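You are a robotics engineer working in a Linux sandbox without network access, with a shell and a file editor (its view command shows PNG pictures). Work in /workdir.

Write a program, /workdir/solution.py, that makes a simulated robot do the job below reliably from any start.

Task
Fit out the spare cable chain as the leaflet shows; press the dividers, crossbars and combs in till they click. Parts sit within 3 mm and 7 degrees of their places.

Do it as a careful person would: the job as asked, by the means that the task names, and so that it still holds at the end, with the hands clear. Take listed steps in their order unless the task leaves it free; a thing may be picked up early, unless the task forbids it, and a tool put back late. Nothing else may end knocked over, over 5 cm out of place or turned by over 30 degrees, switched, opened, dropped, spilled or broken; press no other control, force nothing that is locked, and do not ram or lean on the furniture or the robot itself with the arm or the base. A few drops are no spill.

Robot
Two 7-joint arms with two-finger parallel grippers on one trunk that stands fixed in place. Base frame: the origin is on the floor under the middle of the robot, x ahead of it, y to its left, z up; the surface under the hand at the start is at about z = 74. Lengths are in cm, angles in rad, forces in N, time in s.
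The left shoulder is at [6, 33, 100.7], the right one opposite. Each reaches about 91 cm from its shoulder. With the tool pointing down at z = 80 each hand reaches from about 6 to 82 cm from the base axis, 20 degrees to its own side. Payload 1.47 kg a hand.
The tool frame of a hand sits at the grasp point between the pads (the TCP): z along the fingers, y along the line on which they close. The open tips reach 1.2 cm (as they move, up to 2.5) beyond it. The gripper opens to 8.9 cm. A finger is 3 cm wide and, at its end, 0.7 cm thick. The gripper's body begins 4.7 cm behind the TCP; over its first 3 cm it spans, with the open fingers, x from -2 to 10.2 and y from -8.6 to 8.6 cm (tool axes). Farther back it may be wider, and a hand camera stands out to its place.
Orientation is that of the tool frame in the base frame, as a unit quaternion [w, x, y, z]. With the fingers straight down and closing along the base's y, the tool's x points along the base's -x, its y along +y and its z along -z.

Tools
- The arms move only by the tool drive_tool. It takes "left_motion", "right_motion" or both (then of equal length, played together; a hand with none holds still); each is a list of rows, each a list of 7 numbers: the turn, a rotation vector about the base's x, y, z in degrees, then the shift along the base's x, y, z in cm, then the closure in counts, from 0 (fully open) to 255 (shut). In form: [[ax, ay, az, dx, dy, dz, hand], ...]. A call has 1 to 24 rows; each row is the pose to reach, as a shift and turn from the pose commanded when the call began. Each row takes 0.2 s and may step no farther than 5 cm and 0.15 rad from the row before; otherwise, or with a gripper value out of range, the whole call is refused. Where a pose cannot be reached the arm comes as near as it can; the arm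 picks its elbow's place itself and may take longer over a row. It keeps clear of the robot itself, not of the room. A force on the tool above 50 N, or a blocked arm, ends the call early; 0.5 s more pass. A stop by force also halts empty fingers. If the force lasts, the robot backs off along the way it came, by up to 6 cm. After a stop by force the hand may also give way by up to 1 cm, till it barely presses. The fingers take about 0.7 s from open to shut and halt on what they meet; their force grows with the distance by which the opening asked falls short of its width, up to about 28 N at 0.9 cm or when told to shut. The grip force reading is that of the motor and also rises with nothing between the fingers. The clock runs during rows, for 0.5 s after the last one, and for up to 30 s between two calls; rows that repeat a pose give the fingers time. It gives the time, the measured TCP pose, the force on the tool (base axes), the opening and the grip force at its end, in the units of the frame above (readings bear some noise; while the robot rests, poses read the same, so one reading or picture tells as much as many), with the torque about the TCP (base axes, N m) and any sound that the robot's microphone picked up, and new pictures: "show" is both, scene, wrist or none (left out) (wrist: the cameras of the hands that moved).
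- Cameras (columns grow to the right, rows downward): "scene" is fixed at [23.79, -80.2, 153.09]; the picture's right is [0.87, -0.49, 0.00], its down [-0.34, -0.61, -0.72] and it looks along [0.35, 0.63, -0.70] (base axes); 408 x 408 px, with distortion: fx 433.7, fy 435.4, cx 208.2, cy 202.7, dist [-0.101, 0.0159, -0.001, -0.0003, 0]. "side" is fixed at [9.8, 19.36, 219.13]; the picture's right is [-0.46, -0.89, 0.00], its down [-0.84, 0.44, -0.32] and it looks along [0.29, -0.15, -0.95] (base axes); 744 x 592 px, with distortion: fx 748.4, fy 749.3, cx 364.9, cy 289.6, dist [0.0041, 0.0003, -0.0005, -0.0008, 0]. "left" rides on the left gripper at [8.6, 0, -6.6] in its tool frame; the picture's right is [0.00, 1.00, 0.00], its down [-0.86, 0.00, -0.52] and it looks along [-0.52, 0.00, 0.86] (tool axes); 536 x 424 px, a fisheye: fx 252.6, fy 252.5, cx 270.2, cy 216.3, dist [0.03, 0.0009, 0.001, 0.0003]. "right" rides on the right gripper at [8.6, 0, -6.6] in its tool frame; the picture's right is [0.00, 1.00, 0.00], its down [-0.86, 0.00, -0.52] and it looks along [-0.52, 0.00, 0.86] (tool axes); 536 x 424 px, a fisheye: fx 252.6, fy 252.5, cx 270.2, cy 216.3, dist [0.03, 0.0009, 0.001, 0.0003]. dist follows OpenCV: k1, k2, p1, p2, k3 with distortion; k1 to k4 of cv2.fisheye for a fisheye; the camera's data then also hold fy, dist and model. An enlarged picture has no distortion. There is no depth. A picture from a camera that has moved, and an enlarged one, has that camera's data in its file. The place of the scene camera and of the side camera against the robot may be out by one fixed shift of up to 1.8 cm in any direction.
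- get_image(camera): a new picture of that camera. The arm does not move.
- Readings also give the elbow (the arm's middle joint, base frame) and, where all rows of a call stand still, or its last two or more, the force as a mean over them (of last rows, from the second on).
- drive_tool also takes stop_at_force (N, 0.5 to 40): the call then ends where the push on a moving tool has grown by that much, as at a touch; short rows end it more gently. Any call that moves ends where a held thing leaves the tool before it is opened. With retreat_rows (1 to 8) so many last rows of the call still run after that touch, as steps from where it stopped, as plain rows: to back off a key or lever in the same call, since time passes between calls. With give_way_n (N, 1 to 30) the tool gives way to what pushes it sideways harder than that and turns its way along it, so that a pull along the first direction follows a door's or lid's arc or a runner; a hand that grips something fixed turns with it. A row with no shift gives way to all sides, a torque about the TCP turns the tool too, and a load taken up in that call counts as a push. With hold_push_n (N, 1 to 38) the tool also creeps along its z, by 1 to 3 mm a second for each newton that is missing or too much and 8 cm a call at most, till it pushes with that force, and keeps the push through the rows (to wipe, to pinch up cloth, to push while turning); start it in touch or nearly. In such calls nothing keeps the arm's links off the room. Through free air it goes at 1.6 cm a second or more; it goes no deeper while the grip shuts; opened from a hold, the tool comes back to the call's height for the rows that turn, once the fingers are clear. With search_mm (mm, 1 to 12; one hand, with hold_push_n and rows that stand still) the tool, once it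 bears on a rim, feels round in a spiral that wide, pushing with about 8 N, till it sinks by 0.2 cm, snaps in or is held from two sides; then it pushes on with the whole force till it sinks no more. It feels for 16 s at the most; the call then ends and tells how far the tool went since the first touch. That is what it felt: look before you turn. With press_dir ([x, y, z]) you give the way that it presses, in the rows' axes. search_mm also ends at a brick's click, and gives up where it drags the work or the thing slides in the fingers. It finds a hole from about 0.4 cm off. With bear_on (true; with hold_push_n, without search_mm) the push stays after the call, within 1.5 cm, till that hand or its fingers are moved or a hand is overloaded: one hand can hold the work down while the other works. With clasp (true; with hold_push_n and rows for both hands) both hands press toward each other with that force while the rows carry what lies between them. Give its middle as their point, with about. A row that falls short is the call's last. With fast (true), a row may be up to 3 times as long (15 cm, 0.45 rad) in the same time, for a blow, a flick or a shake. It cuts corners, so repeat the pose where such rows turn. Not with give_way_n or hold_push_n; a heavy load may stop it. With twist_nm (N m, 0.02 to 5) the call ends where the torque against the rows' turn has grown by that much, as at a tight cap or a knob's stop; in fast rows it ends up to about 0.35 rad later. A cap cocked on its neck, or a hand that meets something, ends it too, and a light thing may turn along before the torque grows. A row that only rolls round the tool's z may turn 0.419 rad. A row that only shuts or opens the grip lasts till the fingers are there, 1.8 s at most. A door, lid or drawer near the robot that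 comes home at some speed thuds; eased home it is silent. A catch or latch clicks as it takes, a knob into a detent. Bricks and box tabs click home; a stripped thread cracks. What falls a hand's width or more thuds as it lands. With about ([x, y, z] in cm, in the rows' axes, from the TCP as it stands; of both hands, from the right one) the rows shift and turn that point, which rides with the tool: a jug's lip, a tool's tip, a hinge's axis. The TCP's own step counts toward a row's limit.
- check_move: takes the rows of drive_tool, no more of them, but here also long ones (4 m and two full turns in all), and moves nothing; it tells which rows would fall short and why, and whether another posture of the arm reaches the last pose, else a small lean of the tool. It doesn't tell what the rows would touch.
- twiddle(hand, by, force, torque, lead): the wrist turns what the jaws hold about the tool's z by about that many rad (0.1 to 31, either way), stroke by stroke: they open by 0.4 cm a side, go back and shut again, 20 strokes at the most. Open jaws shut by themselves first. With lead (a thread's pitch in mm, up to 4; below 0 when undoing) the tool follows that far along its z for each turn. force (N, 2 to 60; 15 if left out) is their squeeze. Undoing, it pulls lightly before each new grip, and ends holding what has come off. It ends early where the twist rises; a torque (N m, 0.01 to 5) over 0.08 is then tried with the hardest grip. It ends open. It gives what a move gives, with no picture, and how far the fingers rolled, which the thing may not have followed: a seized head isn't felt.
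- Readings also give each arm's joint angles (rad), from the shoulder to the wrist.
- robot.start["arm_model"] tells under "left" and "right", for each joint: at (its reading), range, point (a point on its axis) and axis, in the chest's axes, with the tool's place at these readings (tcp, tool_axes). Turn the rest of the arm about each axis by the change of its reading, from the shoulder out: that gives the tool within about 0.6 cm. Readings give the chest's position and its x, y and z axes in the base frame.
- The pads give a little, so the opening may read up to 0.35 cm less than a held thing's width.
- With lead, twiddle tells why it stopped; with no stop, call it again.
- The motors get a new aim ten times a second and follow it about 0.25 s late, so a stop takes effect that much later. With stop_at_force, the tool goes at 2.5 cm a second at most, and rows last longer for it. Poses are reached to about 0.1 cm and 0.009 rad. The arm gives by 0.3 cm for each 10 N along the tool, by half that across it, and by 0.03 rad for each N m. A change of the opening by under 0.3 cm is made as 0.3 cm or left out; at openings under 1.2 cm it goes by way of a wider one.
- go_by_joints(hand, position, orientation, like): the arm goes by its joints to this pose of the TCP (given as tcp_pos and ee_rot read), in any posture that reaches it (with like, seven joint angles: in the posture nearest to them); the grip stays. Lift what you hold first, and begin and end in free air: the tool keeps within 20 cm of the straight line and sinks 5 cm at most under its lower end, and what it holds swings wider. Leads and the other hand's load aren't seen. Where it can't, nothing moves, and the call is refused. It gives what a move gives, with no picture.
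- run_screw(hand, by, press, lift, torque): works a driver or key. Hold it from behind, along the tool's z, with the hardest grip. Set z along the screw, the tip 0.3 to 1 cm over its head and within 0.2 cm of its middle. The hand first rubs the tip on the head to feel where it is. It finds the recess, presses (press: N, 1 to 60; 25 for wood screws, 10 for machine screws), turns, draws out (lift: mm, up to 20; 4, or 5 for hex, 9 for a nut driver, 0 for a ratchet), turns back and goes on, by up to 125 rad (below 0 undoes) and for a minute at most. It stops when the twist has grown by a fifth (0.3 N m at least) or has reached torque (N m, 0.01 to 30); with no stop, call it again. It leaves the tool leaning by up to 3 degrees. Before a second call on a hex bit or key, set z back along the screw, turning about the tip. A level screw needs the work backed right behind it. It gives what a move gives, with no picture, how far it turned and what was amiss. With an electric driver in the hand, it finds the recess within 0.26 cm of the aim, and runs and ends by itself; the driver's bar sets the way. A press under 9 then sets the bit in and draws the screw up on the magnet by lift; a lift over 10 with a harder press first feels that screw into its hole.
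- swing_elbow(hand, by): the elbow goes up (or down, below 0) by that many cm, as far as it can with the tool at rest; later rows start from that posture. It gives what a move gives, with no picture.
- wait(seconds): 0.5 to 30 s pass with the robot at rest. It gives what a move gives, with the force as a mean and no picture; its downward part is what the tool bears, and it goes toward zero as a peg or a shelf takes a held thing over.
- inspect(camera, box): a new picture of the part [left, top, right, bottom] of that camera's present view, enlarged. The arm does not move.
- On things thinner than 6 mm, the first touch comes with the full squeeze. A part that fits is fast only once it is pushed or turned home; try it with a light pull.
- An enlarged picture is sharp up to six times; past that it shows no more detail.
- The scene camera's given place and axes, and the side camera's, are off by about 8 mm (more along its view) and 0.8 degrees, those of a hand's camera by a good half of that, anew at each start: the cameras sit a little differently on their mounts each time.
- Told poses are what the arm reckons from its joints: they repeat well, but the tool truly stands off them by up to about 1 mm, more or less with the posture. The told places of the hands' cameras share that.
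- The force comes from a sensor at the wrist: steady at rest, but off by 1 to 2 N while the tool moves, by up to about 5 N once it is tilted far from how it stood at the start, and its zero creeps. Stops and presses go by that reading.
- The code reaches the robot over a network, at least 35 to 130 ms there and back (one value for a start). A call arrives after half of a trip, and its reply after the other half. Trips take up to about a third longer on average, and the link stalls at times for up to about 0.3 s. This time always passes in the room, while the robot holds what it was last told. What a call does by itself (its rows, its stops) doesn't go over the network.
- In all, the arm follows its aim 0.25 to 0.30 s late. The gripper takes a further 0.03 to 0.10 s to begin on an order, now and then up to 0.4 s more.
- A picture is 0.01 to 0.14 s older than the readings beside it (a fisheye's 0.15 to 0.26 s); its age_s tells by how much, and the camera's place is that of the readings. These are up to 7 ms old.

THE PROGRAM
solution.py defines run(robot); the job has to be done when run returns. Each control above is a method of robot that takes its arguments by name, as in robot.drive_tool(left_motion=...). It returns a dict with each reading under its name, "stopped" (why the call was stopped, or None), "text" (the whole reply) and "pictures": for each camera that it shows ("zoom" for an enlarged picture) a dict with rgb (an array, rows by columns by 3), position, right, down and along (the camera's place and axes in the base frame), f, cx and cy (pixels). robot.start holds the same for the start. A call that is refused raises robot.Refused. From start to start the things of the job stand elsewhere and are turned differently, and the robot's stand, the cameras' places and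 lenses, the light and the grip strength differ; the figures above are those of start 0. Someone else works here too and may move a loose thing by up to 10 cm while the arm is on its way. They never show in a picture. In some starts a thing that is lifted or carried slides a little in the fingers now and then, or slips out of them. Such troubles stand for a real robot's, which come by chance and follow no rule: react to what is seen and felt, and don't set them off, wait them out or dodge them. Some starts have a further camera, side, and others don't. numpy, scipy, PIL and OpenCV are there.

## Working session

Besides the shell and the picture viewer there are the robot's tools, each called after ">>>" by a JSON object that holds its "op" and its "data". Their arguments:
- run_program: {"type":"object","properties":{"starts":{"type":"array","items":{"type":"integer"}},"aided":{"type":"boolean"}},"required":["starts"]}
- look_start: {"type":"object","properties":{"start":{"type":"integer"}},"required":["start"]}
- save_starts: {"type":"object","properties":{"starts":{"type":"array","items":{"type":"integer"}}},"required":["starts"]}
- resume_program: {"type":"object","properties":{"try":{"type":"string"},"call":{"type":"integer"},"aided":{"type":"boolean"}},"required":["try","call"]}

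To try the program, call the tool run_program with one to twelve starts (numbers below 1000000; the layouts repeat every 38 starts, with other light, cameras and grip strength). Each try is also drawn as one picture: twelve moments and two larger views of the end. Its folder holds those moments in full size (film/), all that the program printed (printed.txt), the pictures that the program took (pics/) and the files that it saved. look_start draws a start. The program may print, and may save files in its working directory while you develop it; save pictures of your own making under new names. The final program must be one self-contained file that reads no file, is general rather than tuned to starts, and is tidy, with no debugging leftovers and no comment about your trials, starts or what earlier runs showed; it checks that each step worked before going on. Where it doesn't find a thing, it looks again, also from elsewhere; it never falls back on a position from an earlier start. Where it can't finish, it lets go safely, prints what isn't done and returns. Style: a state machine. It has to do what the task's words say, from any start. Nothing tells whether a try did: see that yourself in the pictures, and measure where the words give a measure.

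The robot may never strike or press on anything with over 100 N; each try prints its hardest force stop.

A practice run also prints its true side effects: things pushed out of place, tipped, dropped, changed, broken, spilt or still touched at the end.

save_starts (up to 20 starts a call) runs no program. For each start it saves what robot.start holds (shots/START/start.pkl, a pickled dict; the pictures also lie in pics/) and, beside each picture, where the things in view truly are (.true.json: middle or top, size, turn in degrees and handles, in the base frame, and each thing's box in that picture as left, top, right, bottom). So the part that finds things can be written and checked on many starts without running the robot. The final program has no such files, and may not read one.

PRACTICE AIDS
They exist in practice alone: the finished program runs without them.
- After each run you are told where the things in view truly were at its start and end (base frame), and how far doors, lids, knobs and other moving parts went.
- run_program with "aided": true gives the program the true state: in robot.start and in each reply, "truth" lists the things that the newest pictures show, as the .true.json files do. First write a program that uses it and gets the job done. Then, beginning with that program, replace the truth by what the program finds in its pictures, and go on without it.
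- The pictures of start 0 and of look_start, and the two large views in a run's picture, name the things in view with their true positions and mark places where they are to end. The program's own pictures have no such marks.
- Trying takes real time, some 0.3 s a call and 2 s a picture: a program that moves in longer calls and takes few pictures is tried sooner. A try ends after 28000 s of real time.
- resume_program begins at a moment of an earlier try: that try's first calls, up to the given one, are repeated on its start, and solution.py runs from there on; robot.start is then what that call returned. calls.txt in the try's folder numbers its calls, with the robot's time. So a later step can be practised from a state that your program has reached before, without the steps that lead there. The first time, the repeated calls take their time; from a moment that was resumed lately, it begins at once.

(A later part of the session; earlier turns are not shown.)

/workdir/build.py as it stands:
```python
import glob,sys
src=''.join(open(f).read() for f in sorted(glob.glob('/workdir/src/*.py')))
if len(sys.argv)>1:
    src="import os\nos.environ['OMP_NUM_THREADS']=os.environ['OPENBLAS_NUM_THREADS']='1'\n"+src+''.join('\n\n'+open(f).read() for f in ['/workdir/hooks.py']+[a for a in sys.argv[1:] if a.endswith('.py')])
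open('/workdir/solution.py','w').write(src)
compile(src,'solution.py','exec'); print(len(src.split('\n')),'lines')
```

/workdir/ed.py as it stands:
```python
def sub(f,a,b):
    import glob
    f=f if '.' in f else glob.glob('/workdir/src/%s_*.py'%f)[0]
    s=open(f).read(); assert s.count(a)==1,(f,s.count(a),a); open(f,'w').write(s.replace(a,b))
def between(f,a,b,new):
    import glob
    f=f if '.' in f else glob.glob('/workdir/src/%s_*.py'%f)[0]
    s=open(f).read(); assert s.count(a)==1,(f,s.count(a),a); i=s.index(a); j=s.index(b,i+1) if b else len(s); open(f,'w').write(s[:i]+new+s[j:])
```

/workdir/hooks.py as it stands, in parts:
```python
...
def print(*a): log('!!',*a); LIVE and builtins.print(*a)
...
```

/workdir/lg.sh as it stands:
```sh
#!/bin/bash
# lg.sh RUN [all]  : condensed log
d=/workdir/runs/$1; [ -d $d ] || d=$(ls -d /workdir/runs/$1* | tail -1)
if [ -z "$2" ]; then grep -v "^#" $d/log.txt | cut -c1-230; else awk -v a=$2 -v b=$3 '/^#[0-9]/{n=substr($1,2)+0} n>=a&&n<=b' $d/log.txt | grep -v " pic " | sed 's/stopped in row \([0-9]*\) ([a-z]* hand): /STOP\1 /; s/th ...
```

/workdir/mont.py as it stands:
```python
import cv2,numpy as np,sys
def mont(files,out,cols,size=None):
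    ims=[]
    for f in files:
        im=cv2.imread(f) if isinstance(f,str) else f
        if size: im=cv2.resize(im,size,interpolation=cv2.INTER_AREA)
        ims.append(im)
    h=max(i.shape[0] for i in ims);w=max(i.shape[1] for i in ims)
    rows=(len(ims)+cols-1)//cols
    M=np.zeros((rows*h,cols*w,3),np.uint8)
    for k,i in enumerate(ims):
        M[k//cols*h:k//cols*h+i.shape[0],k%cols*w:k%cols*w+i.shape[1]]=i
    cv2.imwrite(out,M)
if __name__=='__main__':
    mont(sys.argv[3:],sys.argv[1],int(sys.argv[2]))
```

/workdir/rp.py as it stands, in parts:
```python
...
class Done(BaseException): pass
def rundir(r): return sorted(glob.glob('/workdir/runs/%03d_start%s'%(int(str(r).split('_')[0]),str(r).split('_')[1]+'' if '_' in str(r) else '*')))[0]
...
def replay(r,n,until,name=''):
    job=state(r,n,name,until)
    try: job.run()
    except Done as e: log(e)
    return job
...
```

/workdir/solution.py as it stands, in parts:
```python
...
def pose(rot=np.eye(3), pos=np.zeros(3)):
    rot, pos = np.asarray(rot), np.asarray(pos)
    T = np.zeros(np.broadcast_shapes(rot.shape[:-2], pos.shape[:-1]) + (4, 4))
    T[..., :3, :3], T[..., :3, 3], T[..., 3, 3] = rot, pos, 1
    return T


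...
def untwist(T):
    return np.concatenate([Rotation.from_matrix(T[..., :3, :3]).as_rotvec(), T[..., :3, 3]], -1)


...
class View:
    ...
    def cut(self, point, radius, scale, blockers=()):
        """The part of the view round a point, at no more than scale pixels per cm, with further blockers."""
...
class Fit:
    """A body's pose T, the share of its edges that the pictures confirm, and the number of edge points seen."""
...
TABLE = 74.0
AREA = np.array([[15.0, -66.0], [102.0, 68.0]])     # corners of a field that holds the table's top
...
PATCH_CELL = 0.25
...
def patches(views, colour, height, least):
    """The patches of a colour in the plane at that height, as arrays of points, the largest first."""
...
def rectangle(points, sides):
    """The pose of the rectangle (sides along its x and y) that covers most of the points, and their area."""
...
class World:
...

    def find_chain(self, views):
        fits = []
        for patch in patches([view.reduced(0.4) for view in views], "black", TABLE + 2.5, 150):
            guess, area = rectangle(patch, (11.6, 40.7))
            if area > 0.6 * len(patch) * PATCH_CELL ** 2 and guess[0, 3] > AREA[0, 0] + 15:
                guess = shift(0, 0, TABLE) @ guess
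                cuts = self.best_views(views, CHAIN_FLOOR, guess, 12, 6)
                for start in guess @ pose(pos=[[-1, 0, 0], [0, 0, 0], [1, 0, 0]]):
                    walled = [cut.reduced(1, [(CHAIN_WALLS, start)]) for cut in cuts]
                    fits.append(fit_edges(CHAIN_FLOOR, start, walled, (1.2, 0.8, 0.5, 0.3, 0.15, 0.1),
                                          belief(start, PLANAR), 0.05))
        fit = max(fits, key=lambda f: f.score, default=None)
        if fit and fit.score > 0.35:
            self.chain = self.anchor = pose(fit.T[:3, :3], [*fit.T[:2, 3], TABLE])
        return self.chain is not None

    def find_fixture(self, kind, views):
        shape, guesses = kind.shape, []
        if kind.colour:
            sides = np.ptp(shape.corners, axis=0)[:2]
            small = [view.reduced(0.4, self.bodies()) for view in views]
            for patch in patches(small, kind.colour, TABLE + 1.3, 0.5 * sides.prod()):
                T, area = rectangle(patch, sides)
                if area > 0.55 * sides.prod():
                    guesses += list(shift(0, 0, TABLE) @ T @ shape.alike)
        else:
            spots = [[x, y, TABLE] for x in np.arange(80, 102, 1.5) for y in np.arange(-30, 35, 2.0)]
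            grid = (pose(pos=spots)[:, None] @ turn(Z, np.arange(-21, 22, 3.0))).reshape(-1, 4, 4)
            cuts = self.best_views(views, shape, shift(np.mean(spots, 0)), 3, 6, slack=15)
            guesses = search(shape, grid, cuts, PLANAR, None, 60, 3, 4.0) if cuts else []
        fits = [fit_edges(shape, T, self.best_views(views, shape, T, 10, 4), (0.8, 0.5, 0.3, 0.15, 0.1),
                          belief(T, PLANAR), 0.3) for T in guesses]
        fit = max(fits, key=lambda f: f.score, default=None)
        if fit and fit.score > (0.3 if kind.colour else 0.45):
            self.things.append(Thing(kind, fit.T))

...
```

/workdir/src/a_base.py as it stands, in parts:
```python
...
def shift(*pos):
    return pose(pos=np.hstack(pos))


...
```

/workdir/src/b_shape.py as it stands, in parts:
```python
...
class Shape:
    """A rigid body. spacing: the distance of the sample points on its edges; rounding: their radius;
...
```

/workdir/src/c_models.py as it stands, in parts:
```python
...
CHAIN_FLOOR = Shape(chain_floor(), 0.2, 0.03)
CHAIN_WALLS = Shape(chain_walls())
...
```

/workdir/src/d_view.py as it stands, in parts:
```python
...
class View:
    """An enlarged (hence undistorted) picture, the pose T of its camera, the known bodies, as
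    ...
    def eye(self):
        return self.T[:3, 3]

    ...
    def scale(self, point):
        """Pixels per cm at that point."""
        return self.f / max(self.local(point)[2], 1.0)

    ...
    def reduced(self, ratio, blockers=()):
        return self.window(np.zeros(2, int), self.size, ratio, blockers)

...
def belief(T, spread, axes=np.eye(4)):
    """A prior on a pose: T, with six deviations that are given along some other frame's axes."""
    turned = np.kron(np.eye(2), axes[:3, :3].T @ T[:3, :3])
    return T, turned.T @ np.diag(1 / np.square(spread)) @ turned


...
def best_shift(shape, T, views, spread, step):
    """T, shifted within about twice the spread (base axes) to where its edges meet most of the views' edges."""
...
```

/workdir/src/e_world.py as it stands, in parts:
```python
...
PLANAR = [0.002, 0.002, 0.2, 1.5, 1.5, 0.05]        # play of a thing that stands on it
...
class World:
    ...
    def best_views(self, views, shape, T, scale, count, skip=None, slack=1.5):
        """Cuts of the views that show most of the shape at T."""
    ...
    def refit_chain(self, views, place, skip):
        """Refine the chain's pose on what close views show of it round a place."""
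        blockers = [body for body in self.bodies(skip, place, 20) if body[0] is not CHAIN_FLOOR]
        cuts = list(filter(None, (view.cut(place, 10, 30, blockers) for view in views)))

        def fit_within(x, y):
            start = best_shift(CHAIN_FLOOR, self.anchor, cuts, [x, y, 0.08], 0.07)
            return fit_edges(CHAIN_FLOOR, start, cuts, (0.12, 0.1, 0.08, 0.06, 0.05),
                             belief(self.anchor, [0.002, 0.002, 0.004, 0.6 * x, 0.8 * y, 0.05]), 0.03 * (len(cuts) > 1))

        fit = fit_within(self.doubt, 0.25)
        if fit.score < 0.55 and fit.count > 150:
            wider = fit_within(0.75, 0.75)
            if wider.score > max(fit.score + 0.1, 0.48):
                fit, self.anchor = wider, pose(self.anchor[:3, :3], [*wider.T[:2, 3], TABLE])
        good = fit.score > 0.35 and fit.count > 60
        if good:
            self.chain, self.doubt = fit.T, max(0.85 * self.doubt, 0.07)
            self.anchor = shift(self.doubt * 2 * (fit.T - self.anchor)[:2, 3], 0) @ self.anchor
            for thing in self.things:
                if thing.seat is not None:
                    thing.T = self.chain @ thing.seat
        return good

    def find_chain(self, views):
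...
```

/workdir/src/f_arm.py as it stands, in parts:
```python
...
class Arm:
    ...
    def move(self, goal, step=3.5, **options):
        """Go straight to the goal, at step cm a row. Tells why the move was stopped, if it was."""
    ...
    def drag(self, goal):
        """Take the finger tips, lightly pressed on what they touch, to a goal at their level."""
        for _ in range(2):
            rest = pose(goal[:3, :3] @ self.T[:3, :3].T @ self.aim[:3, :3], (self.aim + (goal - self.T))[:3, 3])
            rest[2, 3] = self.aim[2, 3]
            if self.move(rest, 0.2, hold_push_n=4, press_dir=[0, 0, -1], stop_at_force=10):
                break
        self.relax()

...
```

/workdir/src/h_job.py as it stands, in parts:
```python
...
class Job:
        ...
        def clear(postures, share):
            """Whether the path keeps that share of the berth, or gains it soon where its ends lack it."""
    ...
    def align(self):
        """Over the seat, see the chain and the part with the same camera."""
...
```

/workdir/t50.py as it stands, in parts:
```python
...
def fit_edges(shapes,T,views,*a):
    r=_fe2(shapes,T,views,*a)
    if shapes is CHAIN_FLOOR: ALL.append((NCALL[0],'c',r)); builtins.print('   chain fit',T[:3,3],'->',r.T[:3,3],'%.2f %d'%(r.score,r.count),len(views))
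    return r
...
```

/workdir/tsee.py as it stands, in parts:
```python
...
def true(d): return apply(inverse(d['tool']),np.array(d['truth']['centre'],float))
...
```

```bash
cd /workdir && cat > t52.py <<'E'
exec(open('dv.py').read())
def load(r):
    V=[]
    for rgb,f,c,T,w,bl in pickle.load(open('/tmp/cv/%s.pkl'%r,'rb')):
        V.append(View(cv2.imdecode(rgb,1),f,c,T,[(Shape(s),B) for s,B in bl],w))
    return V
def err(T):
    x,y=T[:2,3]; return min((x-56.5,x-61.5),key=abs), y-5*round(y/5)
if __name__=='__main__' and len(sys.argv)>1 and sys.argv[1]=='scan':
  for r in sys.argv[2:]:
    views=load(r); W=World(); W.find_chain(views); T0=W.chain; ex,ey=err(T0); true=shift(-ex,-ey,0)@T0
    print(r,'err %.2f %.2f'%(ex,ey))
    for sc,n in ((12,6),(20,6)):
      cuts=W.best_views(views,CHAIN_FLOOR,true,sc,n)
      print(' scale',[round(c.scale(true[:3,3])) for c in cuts])
      for play in (0.05,0.15):
        out=[]
        for x in np.arange(-1.2,1.21,.3):
            T=shift(x,0,0)@true; walled=[c.reduced(1,[(CHAIN_WALLS,T)]) for c in cuts]
            f=fit_edges(CHAIN_FLOOR,T,walled,(.3,.2,.15,.1),belief(T,PLANAR),play); out.append('%.2f:%.2f'%(err(f.T)[0],f.score))
        print('  ',sc,play,' '.join(out))
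E
timeout 500 python t52.py scan 52_1021 47_126 48_141 39_100 52_1023 49_149 52_1019
```

```text
52_1021 err 0.85 -0.05
 scale [12, 12, 10, 11, 10, 11]
   12 0.05 -1.24:0.41 -0.94:0.40 -0.57:0.42 -0.24:0.54 -0.07:0.55 0.26:0.47 0.55:0.43 0.92:0.45 1.12:0.45
   12 0.15 -1.21:0.56 -0.89:0.54 -0.53:0.58 -0.23:0.72 -0.03:0.72 0.28:0.65 0.54:0.58 0.92:0.60 1.14:0.61
 scale [13, 13, 10, 11, 10, 11]
   20 0.05 -1.25:0.41 -0.93:0.41 -0.55:0.43 -0.23:0.55 -0.08:0.55 0.27:0.47 0.54:0.43 0.91:0.46 1.12:0.45
   20 0.15 -1.21:0.56 -0.89:0.54 -0.55:0.58 -0.22:0.73 -0.03:0.72 0.29:0.65 0.55:0.58 0.92:0.61 1.14:0.61
47_126 err 0.88 0.31
 scale [10, 12, 12, 10, 10]
   12 0.05 -1.27:0.47 -0.92:0.46 -0.55:0.49 -0.17:0.55 0.02:0.59 0.33:0.52 0.62:0.55 0.88:0.54 1.25:0.51
   12 0.15 -1.25:0.48 -0.94:0.47 -0.57:0.50 -0.20:0.56 -0.00:0.60 0.34:0.56 0.61:0.57 0.88:0.57 1.21:0.52
 scale [10, 13, 13, 10, 10]
   20 0.05 -1.26:0.49 -0.95:0.48 -0.55:0.50 -0.21:0.55 0.01:0.60 0.33:0.53 0.62:0.56 0.88:0.56 1.25:0.52
   20 0.15 -1.27:0.49 -0.95:0.49 -0.57:0.52 -0.21:0.56 -0.00:0.62 0.33:0.57 0.62:0.59 0.87:0.58 1.20:0.54
48_141 err 0.31 0.06
 scale [10, 11, 10, 10, 12, 12]
   12 0.05 -1.27:0.49 -0.99:0.50 -0.58:0.50 -0.21:0.59 0.02:0.65 0.26:0.56 0.49:0.56 0.99:0.59 1.06:0.58
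   12 0.15 -1.24:0.57 -0.98:0.57 -0.62:0.59 -0.20:0.68 0.02:0.72 0.28:0.64 0.56:0.62 0.98:0.66 1.08:0.66
 scale [10, 11, 10, 10, 13, 13]
   20 0.05 -1.27:0.50 -0.99:0.50 -0.62:0.50 -0.19:0.58 0.02:0.65 0.25:0.56 0.51:0.55 0.99:0.59 1.06:0.59
   20 0.15 -1.26:0.57 -0.97:0.57 -0.61:0.60 -0.19:0.68 0.02:0.72 0.27:0.64 0.59:0.62 0.98:0.66 1.09:0.65
39_100 err 0.41 -0.01
 scale [10, 10, 10, 12, 10]
   12 0.05 -1.23:0.56 -0.98:0.58 -0.61:0.59 -0.13:0.67 0.12:0.71 0.31:0.64 0.61:0.59 0.97:0.62 1.22:0.59
   12 0.15 -1.24:0.58 -0.98:0.60 -0.63:0.60 -0.13:0.69 0.12:0.72 0.25:0.69 0.59:0.61 0.96:0.64 1.22:0.60
 scale [10, 10, 10, 13, 10]
   20 0.05 -1.27:0.57 -0.97:0.59 -0.60:0.59 -0.13:0.67 0.13:0.72 0.30:0.64 0.60:0.60 0.97:0.62 1.23:0.59
   20 0.15 -1.23:0.58 -0.98:0.60 -0.61:0.60 -0.14:0.68 0.12:0.72 0.25:0.70 0.59:0.62 0.96:0.63 1.23:0.61
52_1023 err -0.11 0.65
 scale [11, 10, 12, 10, 10, 12]
   12 0.05 -1.12:0.60 -0.95:0.58 -0.67:0.58 -0.17:0.70 -0.05:0.76 0.28:0.66 0.60:0.61 0.91:0.66 1.18:0.64
   12 0.15 -1.12:0.62 -0.96:0.60 -0.68:0.60 -0.18:0.73 -0.06:0.77 0.27:0.68 0.58:0.63 0.90:0.69 1.17:0.67
 scale [11, 10, 14, 10, 10, 13]
   20 0.05 -1.11:0.61 -0.93:0.58 -0.66:0.58 -0.17:0.70 -0.06:0.76 0.28:0.66 0.61:0.60 0.91:0.66 1.17:0.65
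   20 0.15 -1.12:0.63 -0.95:0.61 -0.67:0.60 -0.18:0.74 -0.06:0.79 0.27:0.68 0.59:0.63 0.91:0.70 1.16:0.67
49_149 err -0.13 0.53
 scale [11, 11, 12, 11, 12, 11]
   12 0.05 -1.13:0.55 -0.85:0.55 -0.68:0.53 -0.16:0.71 -0.08:0.74 0.27:0.63 0.56:0.57 0.88:0.63 1.16:0.59
   12 0.15 -1.16:0.57 -0.89:0.56 -0.67:0.56 -0.18:0.73 -0.09:0.76 0.23:0.67 0.56:0.60 0.87:0.66 1.17:0.62
 scale [11, 11, 13, 11, 13, 11]
   20 0.05 -1.14:0.56 -0.86:0.54 -0.67:0.54 -0.15:0.71 -0.08:0.74 0.27:0.63 0.56:0.57 0.89:0.63 1.16:0.59
   20 0.15 -1.16:0.57 -0.91:0.56 -0.67:0.56 -0.18:0.73 -0.09:0.76 0.23:0.68 0.54:0.60 0.87:0.66 1.16:0.62
52_1019 err -0.07 -0.04
 scale [10, 12, 10, 12, 12, 10]
   12 0.05 -1.08:0.70 -0.87:0.67 -0.56:0.67 -0.18:0.76 -0.08:0.84 0.33:0.74 0.71:0.72 0.95:0.75 1.21:0.71
   12 0.15 -1.10:0.69 -0.88:0.67 -0.58:0.68 -0.16:0.80 -0.10:0.84 0.31:0.74 0.67:0.72 0.93:0.75 1.20:0.71
 scale [10, 12, 10, 12, 12, 10]
   20 0.05 -1.08:0.70 -0.87:0.67 -0.56:0.67 -0.18:0.76 -0.08:0.84 0.33:0.74 0.71:0.72 0.95:0.75 1.21:0.71
   20 0.15 -1.10:0.69 -0.88:0.67 -0.58:0.68 -0.16:0.80 -0.10:0.84 0.31:0.74 0.67:0.72 0.93:0.75 1.20:0.71
```

```bash
cd /workdir && cp -r src old/src_052 && cp solution.py old/solution_052dev.py && python - <<'E'
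exec(open('ed.py').read())
between('e','    def find_chain(self, views):','    def find_fixture(self','''    def find_chain(self, views):
        """Many of the chain's edges run side by side, so each fit is tried again from a row of shifts."""
        fits = []
        for patch in patches([view.reduced(0.4) for view in views], "black", TABLE + 2.5, 150):
            guess, area = rectangle(patch, (11.6, 40.7))
            if area > 0.6 * len(patch) * PATCH_CELL ** 2 and guess[0, 3] > AREA[0, 0] + 15:
                fit = Fit(shift(0, 0, TABLE) @ guess, 0.0, 0)
                cuts = self.best_views(views, CHAIN_FLOOR, fit.T, 12, 6)
                for axis, step, reach in ((X, 0.5, 1.2), (Y, 0.3, 0.3), (X, 0.3, 0.3)):
                    starts = fit.T @ pose(pos=step * np.arange(-4, 5)[:, None] * axis)
                    fit = max((fit_edges(CHAIN_FLOOR, start, [cut.reduced(1, [(CHAIN_WALLS, start)]) for cut in cuts],
                                         np.geomspace(reach, 0.1, 5), belief(start, PLANAR), 0.1) for start in starts),
                              key=lambda f: f.score)
                fits.append(fit)
        fit = max(fits, key=lambda f: f.score, default=None)
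        if fit and fit.score > 0.35:
            self.chain = self.anchor = pose(fit.T[:3, :3], [*fit.T[:2, 3], TABLE])
        return self.chain is not None

''')
E
cat >> t52.py <<'E'
if __name__=='__main__' and len(sys.argv)>1 and sys.argv[1]=='all':
  for f in sorted(glob.glob('/tmp/cv/*.pkl'))[int(sys.argv[2])::2]:
    r=os.path.basename(f)[:-4]; views=load(r); W=World(); t=time.process_time(); W.find_chain(views); e=err(W.chain)
    print(r,'%.2f %.2f %.1f z%.2f (%.1fs)'%(*e,np.degrees(untwist(W.chain)[2]),W.chain[2,3],time.process_time()-t),'<<<' if max(map(abs,e))>.25 else '',flush=True)
E
(timeout 550 python t52.py all 0 > /tmp/o0 2>&1 & timeout 550 python t52.py all 1 > /tmp/o1 2>&1; wait); cat /tmp/o0 /tmp/o1 | awk '{printf "%s | ", $0} NR%3==0{print ""}'
```

```text
39_100 0.12 -0.00 0.2 z74.00 (2.8s)  | 39_102 0.05 0.02 0.1 z74.00 (2.8s)  | 39_104 0.07 0.07 0.1 z74.00 (2.7s)  | 
39_106 -0.00 -0.03 0.0 z74.00 (2.7s)  | 39_108 -0.06 -0.06 0.1 z74.00 (2.7s)  | 39_110 -0.04 -0.08 -0.2 z74.00 (2.9s)  | 
46_112 -0.04 0.04 -0.0 z74.00 (2.6s)  | 46_114 -0.02 -0.04 0.2 z74.00 (2.8s)  | 46_116 -0.01 -0.14 -0.0 z74.00 (2.6s)  | 
46_118 0.09 -0.08 -0.1 z74.00 (2.8s)  | 46_120 -0.06 -0.05 -0.0 z74.00 (2.6s)  | 46_122 -0.06 -0.12 -0.0 z74.00 (2.7s)  | 
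47_124 -0.02 0.03 -0.0 z74.00 (2.7s)  | 47_126 0.62 0.31 0.0 z74.00 (2.6s) <<< | 47_128 -0.01 0.01 0.0 z74.00 (2.5s)  | 
47_130 0.14 -0.08 0.0 z74.00 (2.7s)  | 47_132 0.02 0.01 -0.0 z74.00 (2.5s)  | 47_134 0.05 -0.11 0.0 z74.00 (2.5s)  | 
48_126 -0.03 0.00 -0.1 z74.00 (2.5s)  | 48_136 -0.02 -0.01 0.1 z74.00 (2.5s)  | 48_138 -0.06 -0.01 0.0 z74.00 (2.5s)  | 
48_140 -0.05 0.02 -0.0 z74.00 (2.7s)  | 48_142 0.07 0.00 0.1 z74.00 (2.7s)  | 48_144 -0.05 0.04 0.1 z74.00 (2.5s)  | 
49_145 0.01 0.05 -0.0 z74.00 (2.6s)  | 49_147 0.02 -0.03 -0.0 z74.00 (2.5s)  | 49_149 -0.07 0.02 -0.0 z74.00 (2.6s)  | 
49_151 -0.06 -0.06 -0.2 z74.00 (2.8s)  | 49_153 -0.13 -0.11 -0.0 z74.00 (2.7s)  | 49_155 -0.06 0.01 -0.0 z74.00 (2.7s)  | 
51_1009 -0.05 -0.01 -0.1 z74.00 (2.7s)  | 52_1019 -0.08 -0.04 0.0 z74.00 (2.6s)  | 52_1021 0.01 -0.03 -0.0 z74.00 (2.5s)  | 
52_1023 -0.06 0.01 -0.0 z74.00 (2.4s)  | 52_1025 0.00 0.01 0.1 z74.00 (2.5s)  | 52_1027 0.05 0.07 0.1 z74.00 (2.7s)  | 
52_1029 -0.02 0.01 -0.0 z74.00 (2.9s)  | 39_101 -0.08 0.07 0.0 z74.00 (2.9s)  | 39_103 -0.08 -0.01 -0.2 z74.00 (2.8s)  | 
39_105 -0.06 0.05 0.0 z74.00 (2.8s)  | 39_107 0.12 -0.07 0.0 z74.00 (2.7s)  | 39_109 0.02 -0.03 -0.0 z74.00 (2.6s)  | 
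39_111 0.07 0.04 -0.1 z74.00 (2.5s)  | 46_113 -0.02 -0.01 0.0 z74.00 (2.6s)  | 46_115 0.06 -0.10 0.1 z74.00 (2.5s)  | 
46_117 -0.05 0.00 0.2 z74.00 (2.5s)  | 46_119 -0.06 0.04 -0.0 z74.00 (2.5s)  | 46_121 -0.10 -0.03 0.0 z74.00 (2.7s)  | 
46_123 -0.07 0.08 0.1 z74.00 (2.6s)  | 47_125 -0.09 0.00 0.0 z74.00 (2.9s)  | 47_127 -0.12 0.04 -0.1 z74.00 (2.6s)  | 
47_129 0.06 0.06 0.0 z74.00 (2.7s)  | 47_131 -0.08 -0.00 0.1 z74.00 (2.6s)  | 47_133 -0.05 -0.00 -0.1 z74.00 (2.7s)  | 
47_135 0.03 0.00 0.0 z74.00 (2.6s)  | 48_131 -0.01 -0.03 -0.0 z74.00 (2.4s)  | 48_137 -0.02 0.03 0.0 z74.00 (2.4s)  | 
48_139 -0.17 0.01 0.2 z74.00 (2.4s)  | 48_141 0.02 0.03 -0.1 z74.00 (2.3s)  | 48_143 -0.02 -0.02 -0.1 z74.00 (2.5s)  | 
48_145 -0.07 0.05 -0.0 z74.00 (2.5s)  | 49_146 -0.06 0.04 -0.0 z74.00 (2.6s)  | 49_148 0.03 -0.08 0.0 z74.00 (2.6s)  | 
49_150 0.04 -0.04 0.1 z74.00 (2.6s)  | 49_152 -0.16 0.08 0.1 z74.00 (2.5s)  | 49_154 -0.19 0.05 -0.1 z74.00 (2.4s)  | 
49_156 -0.06 0.00 0.0 z74.00 (2.5s)  | 51_1011 0.02 -0.03 -0.1 z74.00 (2.7s)  | 52_1020 0.05 0.12 0.2 z74.00 (2.4s)  | 
52_1022 -0.08 0.04 0.1 z74.00 (2.3s)  | 52_1024 -0.07 -0.02 -0.0 z74.00 (2.3s)  | 52_1026 0.01 -0.07 -0.1 z74.00 (2.2s)  | 
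52_1028 -0.05 -0.05 0.1 z74.00 (2.3s)  | 52_1030 -0.14 -0.09 0.1 z74.00 (2.4s)  | 
```

```bash
cd /workdir && grep "  calibrate" runs/047_start126/log.txt | cut -c1-150; grep "  calibrate" runs/048_start126/log.txt | cut -c1-150;  grep "  calibrate" runs/052_start1021/log.txt | cut -c1-150; ./lg.sh 047_start126 | grep "refit_chain" | head -5 | cut -c1-150; cat > t53.py <<'E'
exec(open('t52.py').read().split("if __name__")[0])
for r in sys.argv[1:]:
    views=load(r); W=World(); W.find_chain(views); T0=W.chain; ex,ey=err(T0); true=shift(-ex,-ey,0)@pose(pos=T0[:3,3])
    cuts=W.best_views(views,CHAIN_FLOOR,true,12,6)
    for c in cuts:
        w=c.reduced(1,[(CHAIN_WALLS,true)]); T=best_shift(CHAIN_FLOOR,true,[w],[.6,.6,.01],.1)
        f=fit_edges(CHAIN_FLOOR,T,[w],(.2,.15,.1,.1),belief(T,PLANAR)); print(r,c.eye.round(0),np.round(err(f.T),2),'%.2f %d'%(f.score,f.count))
E
python t53.py 47_126 52_1021 48_126
```

```text
    calibrate 0.88 [ 0.    0.   -0.   -0.15  0.09 -0.74] (2.7s)
    calibrate 0.83 [-0.01  0.01  0.    0.05  0.05 -0.14] (2.6s)
    calibrate 0.80 [-0.   -0.   -0.    0.1  -0.18 -1.13] (2.3s)
    calibrate 0.88 [-0.   -0.   -0.    0.46 -0.17  0.58] (2.8s)
    refit_chain True 0.53 n662 moved [-0.14 -0.29  0.  ] now [62.26  5.02 74.  ] r[-0.  0. -0.] (0.2s)
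    refit_chain False 0.20 n327 moved [0. 0. 0.] now [62.26  5.02 74.  ] r[-0.  0. -0.] (0.1s)
    refit_chain True 0.41 n315 moved [ 0.11 -0.21 -0.01] now [62.39  4.81 73.99] r[-0.   0.   0.1] (0.1s)
    refit_chain True 0.39 n325 moved [-0.03 -0.03  0.  ] now [62.35  4.77 73.99] r[-0.   0.   0.1] (0.1s)
    refit_chain True 0.45 n320 moved [ 0.04  0.07 -0.01] now [62.39  4.84 73.98] r[-0.   0.   0.1] (0.1s)
47_126 [ 60. -14. 114.] [0.02 0.01] 0.83 334
47_126 [ 43. -14. 114.] [0.01 0.02] 0.81 307
47_126 [ 43.  14. 113.] [0.8  0.25] 0.65 283
47_126 [ 60.  14. 113.] [0.65 0.32] 0.64 343
47_126 [ 60.  14. 113.] [0.67 0.31] 0.77 337
47_126 [ 60. -42. 114.] [ 0.09 -0.  ] 0.85 321
52_1021 [ 60. -14. 114.] [0.22 0.2 ] 0.71 333
52_1021 [ 60.  14. 112.] [ 0.01 -0.07] 0.78 340
52_1021 [ 60.  14. 112.] [ 0.01 -0.1 ] 0.78 326
52_1021 [ 60.  42. 112.] [ 0.04 -0.07] 0.81 335
52_1021 [ 44. -14. 114.] [0.04 0.07] 0.63 304
52_1021 [ 43.  14. 112.] [-0.22 -0.06] 0.69 307
48_126 [ 60. -14. 114.] [-0.02  0.05] 0.78 342
48_126 [ 60.  14. 113.] [ 0.05 -0.03] 0.77 336
48_126 [ 60.  14. 113.] [ 0.   -0.05] 0.78 333
48_126 [ 60.  42. 113.] [0.06 0.01] 0.75 332
48_126 [ 60. -42. 114.] [0.08 0.01] 0.80 327
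48_126 [ 43. -14. 114.] [-0.01  0.02] 0.80 310
```

```bash
cd /workdir && python - <<'E'
exec(open('ed.py').read())
sub('e','''        if fit.score < 0.55 and fit.count > 150:
            wider = fit_within(0.75, 0.75)
            if wider.score > max(fit.score + 0.1, 0.48):''','''        proven = any(thing.seat is not None for thing in self.things)
        if (fit.score < 0.55 or not proven) and fit.count > 150:
            wider = fit_within(0.75, 0.75)
            if wider.score > max(fit.score + (0.1 if proven else 0.05), 0.48):''')
sub('f','if self.move(rest, 0.2, hold_push_n=4','if self.move(rest, 0.14, hold_push_n=4')
E
cat > t54.py <<'E'
exec(open('rp.py').read())
def log(*a): pass
_rf=World.refit_chain; _f2=fit_edges; G=[]
def fit_edges(s,T,v,*a):
    r=_f2(s,T,v,*a)
    if s is CHAIN_FLOOR: G.append(r)
    return r
def err(T,p):
    x,y=T[:2,3]; return np.round([min((x-56.5,x-61.5),key=abs), y-5*round(y/5)],2)
def rf(self,views,place,skip):
    G.clear(); seats=[t.seat for t in self.things]
    for t in self.things: t.seat=None
    _rf(self,views,place,skip); N[0]+=1
    if len(G)>1 and np.abs(err(G[0].T,place)-err(G[1].T,place)).max()>.2: builtins.print(R,NCALL[0],'narrow',err(G[0].T,place),'%.2f'%G[0].score,'wide',err(G[1].T,place),'%.2f'%G[1].score,G[0].count,'JUMP' if G[1].score>G[0].score+.05 else '',flush=True)
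    raise Done('')
World.refit_chain=rf; N=[0]; _tp=tape; CACHE={}
def tape(r):
    if r not in CACHE: CACHE.clear(); CACHE[r]=_tp(r)
    return CACHE[r]
Job.travel=lambda *a,**k:None
for R in sys.argv[1:]:
    for f in sorted(glob.glob(rundir(R)+'/st/*align.pkl'))[:9]:
        n=int(os.path.basename(f)[:4]); replay(R,n,n+8,'align')
builtins.print(N)
E
(timeout 550 python t54.py 52_1021 52_1019 52_1020 52_102{2,3,4} 49_14{5,6,7,8,9} 48_13{6,7,8,9} > /tmp/o0 2>&1 & timeout 550 python t54.py 52_102{5,6,7,8,9} 49_15{0,1,2,3,4,5,6} 48_14{0,1,2} > /tmp/o1 2>&1; wait); cat /tmp/o0 /tmp/o1 | tail -40
```

```text
52_1021 168 narrow [ 0.84 -0.04] 0.67 wide [ 0.01 -0.04] 0.83 319.00000000000006 JUMP
52_1021 190 narrow [0.82 0.  ] 0.66 wide [-0.  0.] 0.86 325.20000000000005 JUMP
52_1021 292 narrow [ 0.83 -0.02] 0.68 wide [ 0.02 -0.02] 0.87 324.0 JUMP
52_1021 338 narrow [ 0.83 -0.02] 0.68 wide [-0.01 -0.02] 0.86 321.20000000000005 JUMP
52_1021 519 narrow [0.83 0.06] 0.67 wide [0.09 0.07] 0.78 302.6 JUMP
52_1021 541 narrow [0.83 0.04] 0.65 wide [0.08 0.04] 0.77 303.40000000000003 JUMP
52_1021 564 narrow [0.83 0.03] 0.64 wide [0.18 0.03] 0.72 304.6 JUMP
52_1021 614 narrow [ 0.84 -0.01] 0.70 wide [ 0.02 -0.  ] 0.86 319.8 JUMP
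52_1021 704 narrow [0.83 0.  ] 0.66 wide [0.02 0.  ] 0.81 322.80000000000007 JUMP
49_153 525 narrow [-0.09 -0.09] 0.68 wide [ 0.13 -0.09] 0.61 316.40000000000003 
[135]
```

```bash
cd /workdir && ./lg.sh 052_start1022 | grep -n "no longer" | head; n=$(./lg.sh 052_start1022 | grep -n "no longer" | head -1 | cut -d: -f1); ./lg.sh 052_start1022 | sed -n "$((n-12)),$((n+32))p" | cut -c1-170; grep -n "def measure" -A42 src/f_arm.py; python mont.py v/a.png 4 $(for d in runs/052_*; do ls $d/film/11_*; done)
```

```text
345:!! align: the crossbar no longer sits in the hand as it did
376:!! align: the crossbar no longer sits in the hand as it did
== locate crossbar call 861 cpu 166 setbacks 0
    relocate True 0.00 d[ 0.    0.01 -0.01] r[0.  0.  0.1] at [55.27 47.91 74.68] tilt 0  (0.2s)
== decide crossbar call 869 cpu 167 setbacks 0
    pick left set pinch0 cost 1.3 gap 1.3 tilt 0 bite 0.63 (0.7s)
== pick crossbar call 869 cpu 167 setbacks 0
    verify 0.91 n190 d[ 0.02 -0.   -0.07] r[ 0.1 -0.  -0.1]  (0.1s)
== measure crossbar call 879 cpu 167 setbacks 0
    see 0.91 n151 d[-0.02  0.03  0.03] r[-0.1 -0.6 -0.3] hold [-0.   -0.    2.47]  (0.2s)
== carry crossbar call 881 cpu 168 setbacks 0
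== align crossbar call 882 cpu 168 setbacks 0
    refit_chain True 0.85 n294 moved [-0.02 -0.04  0.  ] now [61.43 14.99 73.97] r[-0.  -0.   0.1] (0.1s)
    see 0.82 n112 d[1.93 0.01 2.83] r[ -0.1 -52.5  -0.2] hold [ 1.95 -0.02  5.27]  (0.5s)
!! align: the crossbar no longer sits in the hand as it did
== recover crossbar call 886 cpu 168 setbacks 1
== measure crossbar call 887 cpu 168 setbacks 1
    see 0.83 n148 d[ 0.02  0.03 -0.04] r[ 0.5 -1.7 -0.1] hold [1.97 0.   5.22]  (0.4s)
== hand_over crossbar call 889 cpu 169 setbacks 1
    see 0.91 n139 d[-0.06  0.    0.04] r[ 0.5 -0.1 -0.1] hold [ 1.89 -0.02  5.31]  (0.2s)
== measure crossbar call 905 cpu 170 setbacks 1
    see 0.87 n119 d[-0.18  0.   -0.11] r[ 0.1 -2.3 -0.1] hold [0.52 0.   2.91]  (0.4s)
== carry crossbar call 907 cpu 170 setbacks 1
== align crossbar call 909 cpu 170 setbacks 1
    refit_chain True 0.84 n305 moved [ 0.02 -0.03  0.01] now [61.45 14.96 73.99] r[-0.  -0.   0.1] (0.1s)
    see 0.88 n119 d[ 0.03 -0.    0.02] r[-0.3 -0.   0.1] hold [ 0.54 -0.    2.93]  (0.1s)
    refit_chain True 0.89 n178 moved [-0.01  0.    0.01] now [61.45 14.96 74.  ] r[ 0. -0.  0.] (0.1s)
== insert crossbar call 916 cpu 170 setbacks 1
== press crossbar call 922 cpu 170 setbacks 1
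== let_go crossbar call 927 cpu 170 setbacks 1
== check crossbar call 930 cpu 170 setbacks 1
    verify 0.86 n200 d[0.04 0.03 0.  ] r[-0.   0.5 -0.2]  (0.1s)
== choose crossbar call 932 cpu 171 setbacks 0
== locate crossbar call 932 cpu 171 setbacks 0
    relocate True 0.00 d[ 0.09  0.03 -0.01] r[ 0.  -0.  -0.1] at [71.12 57.83 74.68] tilt 0  (0.5s)
== decide crossbar call 940 cpu 171 setbacks 0
    pick left set pinch0 cost 2.0 gap 1.3 tilt 0 bite 0.63 (0.4s)
== pick crossbar call 940 cpu 172 setbacks 0
    verify 0.91 n190 d[-0.02  0.06 -0.07] r[-0.1  0.   0.2]  (0.0s)
== measure crossbar call 951 cpu 172 setbacks 0
    see 0.88 n152 d[-0.04  0.03  0.  ] r[-0.1 -0.   0. ] hold [-0.05 -0.    2.47]  (0.1s)
== carry crossbar call 953 cpu 172 setbacks 0
== align crossbar call 954 cpu 172 setbacks 0
    refit_chain True 0.80 n295 moved [-0.    0.03 -0.01] now [61.45 15.   73.99] r[-0.  -0.   0.1] (0.1s)
    see 0.80 n120 d[1.82 0.02 1.61] r[ -0.8 -21.4   0.6] hold [ 1.8  -0.02  4.08]  (0.5s)
!! align: the crossbar no longer sits in the hand as it did
== recover crossbar call 958 cpu 173 setbacks 1
252:    def measure(self):
253-        """Find from a picture how the part sits between the pads."""
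254-        shape, pinch = self.load.shape, self.pinch
255-        if not self.holds(pinch):
256-            raise Setback(f"the {self.load.kind.name} has slipped")
257-        view = self.zoom((self.T @ self.hold)[:3, 3], shape.radius + 1.0)
258-        view = View(view.rgb, view.f, view.centre, self.mount, gripper(np.eye(4), pinch.width - 0.1), self.white)
259-        fit = pinch.see(view, self.expected, self.load.kind.colour)
260-        if fit.count < 30:      # the fingers hide it, and the opening tells that it is there
261-            return
262-        if fit.score < 0.4:
263-            raise Setback(f"the {self.load.kind.name} is not seen in the hand")
264-        self.hold = face_up(shape, fit.T, [view])
265-        if apart(shape, self.hold, self.expected) > 0.3:
266-            self.expected = self.hold
267-
268-    def confirm(self):
269-        """Measure again, and make sure that the plans made for the hold still stand."""
270-        before = self.hold
271-        self.measure()
272-        length, degrees = gap(before, self.hold)
273-        if length > 1.0 or degrees > 15:
274-            raise Setback(f"the {self.load.kind.name} no longer sits in the hand as it did")
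275-
276-    def picture(self, box_):
277-        self.link.settle()
278-        picture = self.link.call("inspect", camera=self.hand, box=[int(edge) for edge in box_])["pictures"]["zoom"]
279-        blockers = gripper(self.T, self.opening) + ([(self.load.shape, self.T @ self.hold)] if self.load else [])
280-        return View(picture["rgb"], picture["f"], (picture["cx"], picture["cy"]), self.T @ self.mount, blockers,
281-                    self.white)
282-
283-    def zoom(self, point, radius):
284-        """An enlarged picture of what lies within radius of the point."""
285-        local = apply(inverse(self.T @ self.mount), point)
286-        off_axis = np.radians(angle(local, Z))
287-        off_centre = self.lens["f"] * off_axis * (1 + 0.03 * off_axis ** 2)
288-        middle = [self.lens["cx"], self.lens["cy"]] + unit(local[:2]) * off_centre
289-        half = np.clip(self.lens["f"] * np.arctan(radius / np.linalg.norm(local)), 40, 190)
290-        middle = np.clip(middle, half + 1, self.frame_size - half - 1)
291-        return self.picture([*(middle - half), *(middle + half)])
292-
293-    def calibrate(self):
294-        """Find the camera's mount from how the fingers look to it."""
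```

View /workdir/v/a.png

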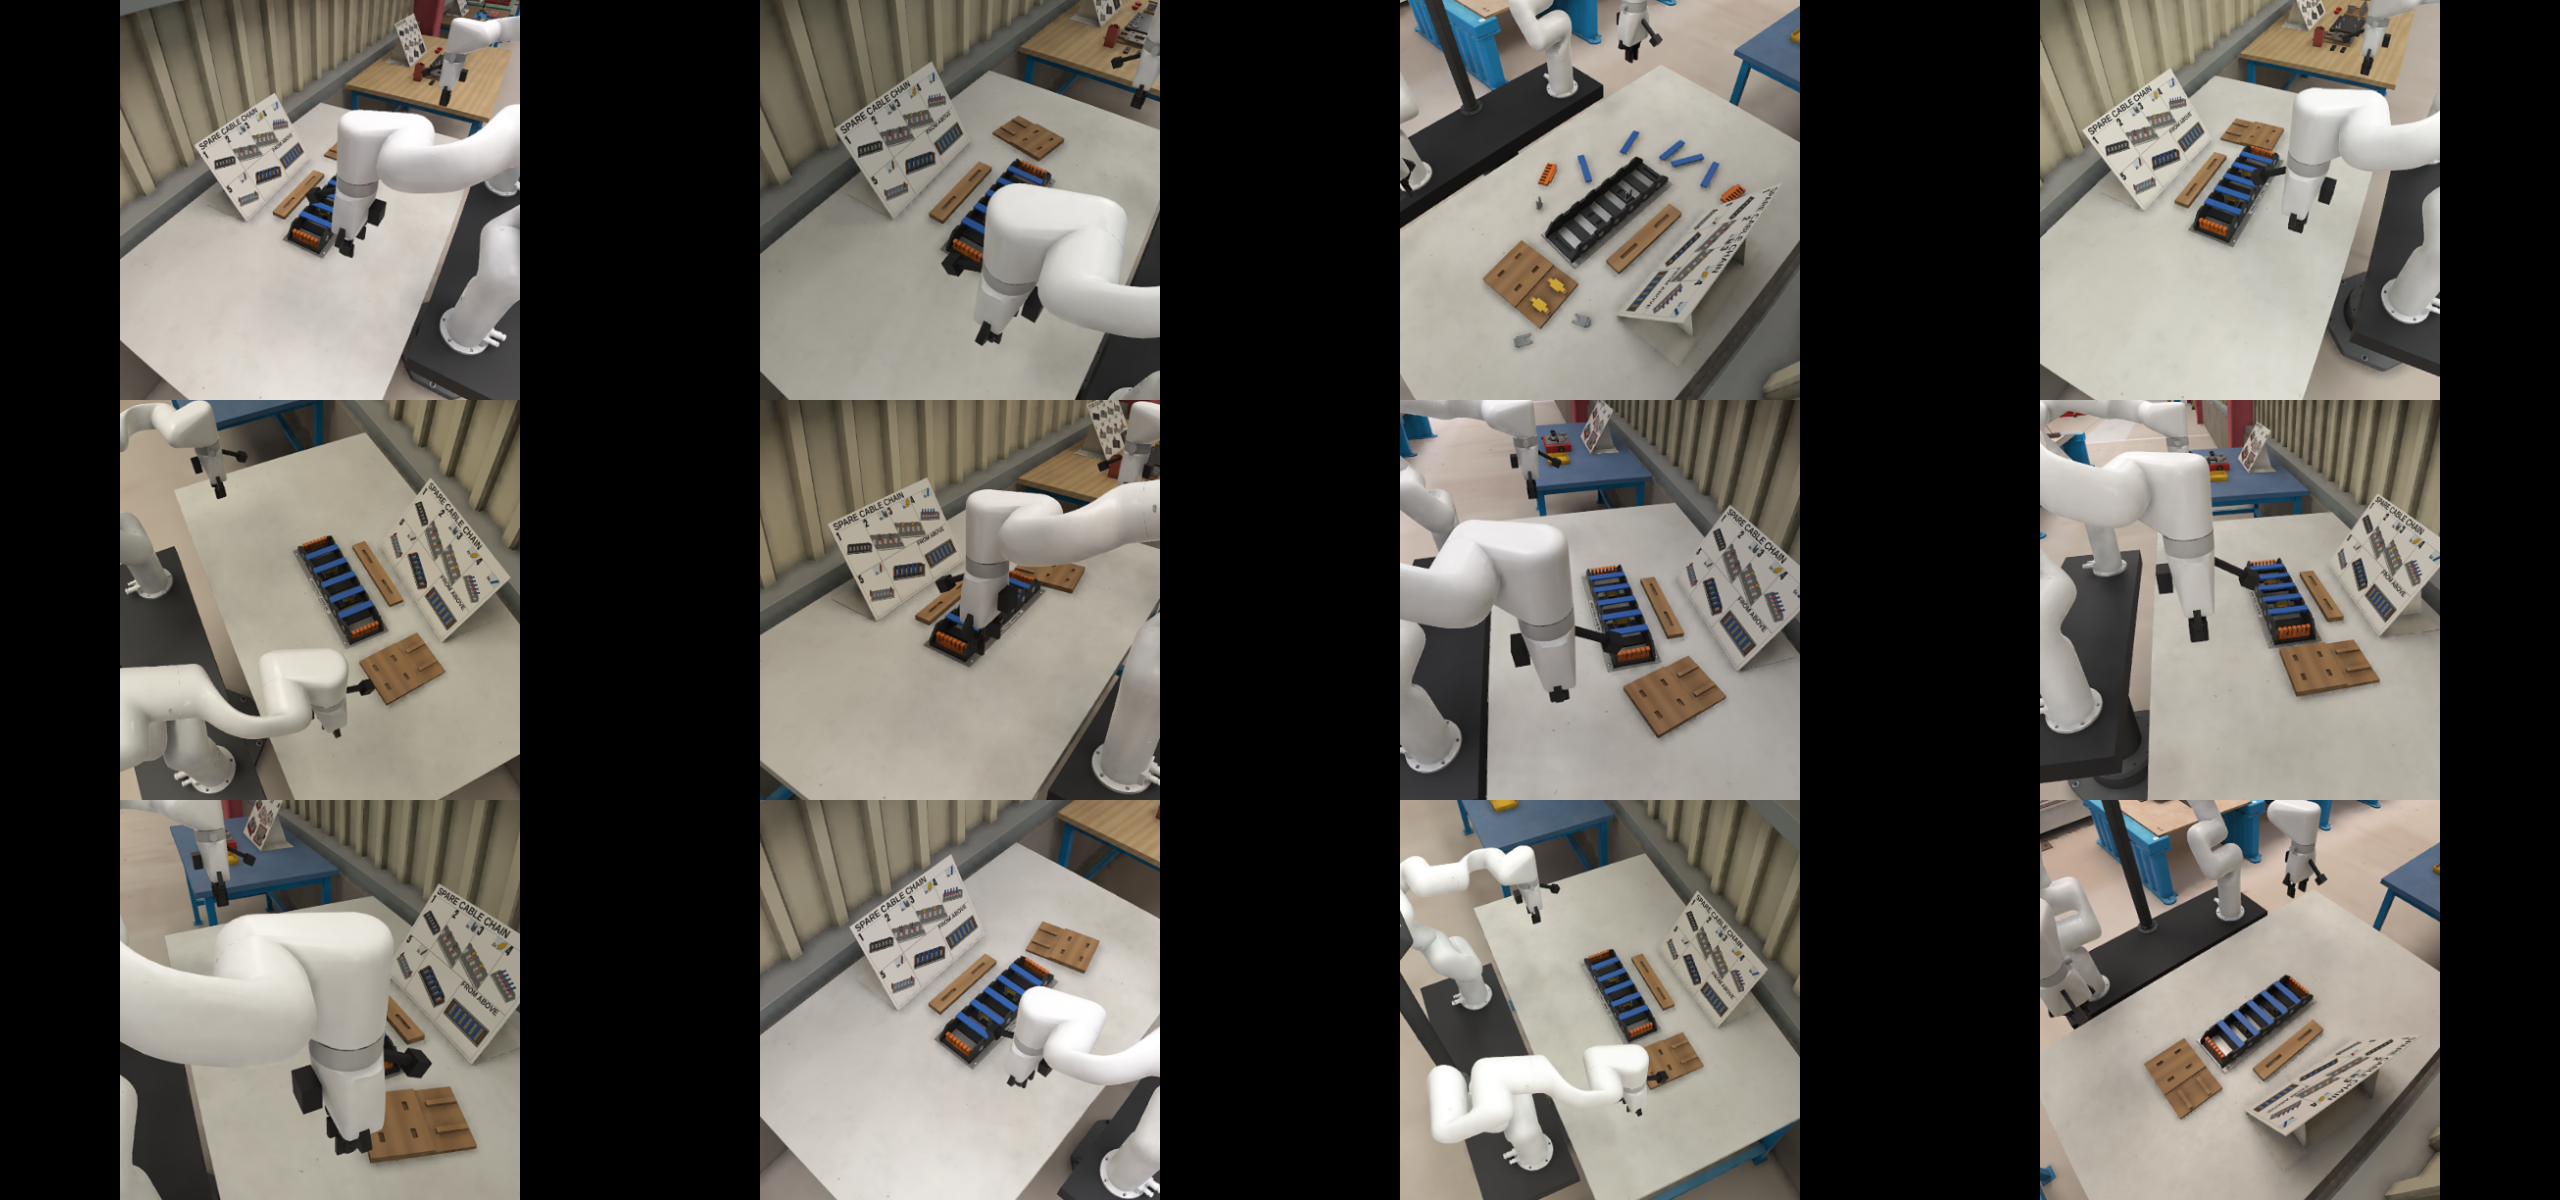

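```bash
cd /workdir && python build.py dev && awk 'length>120' src/*.py
```

```text
2692 lines
```

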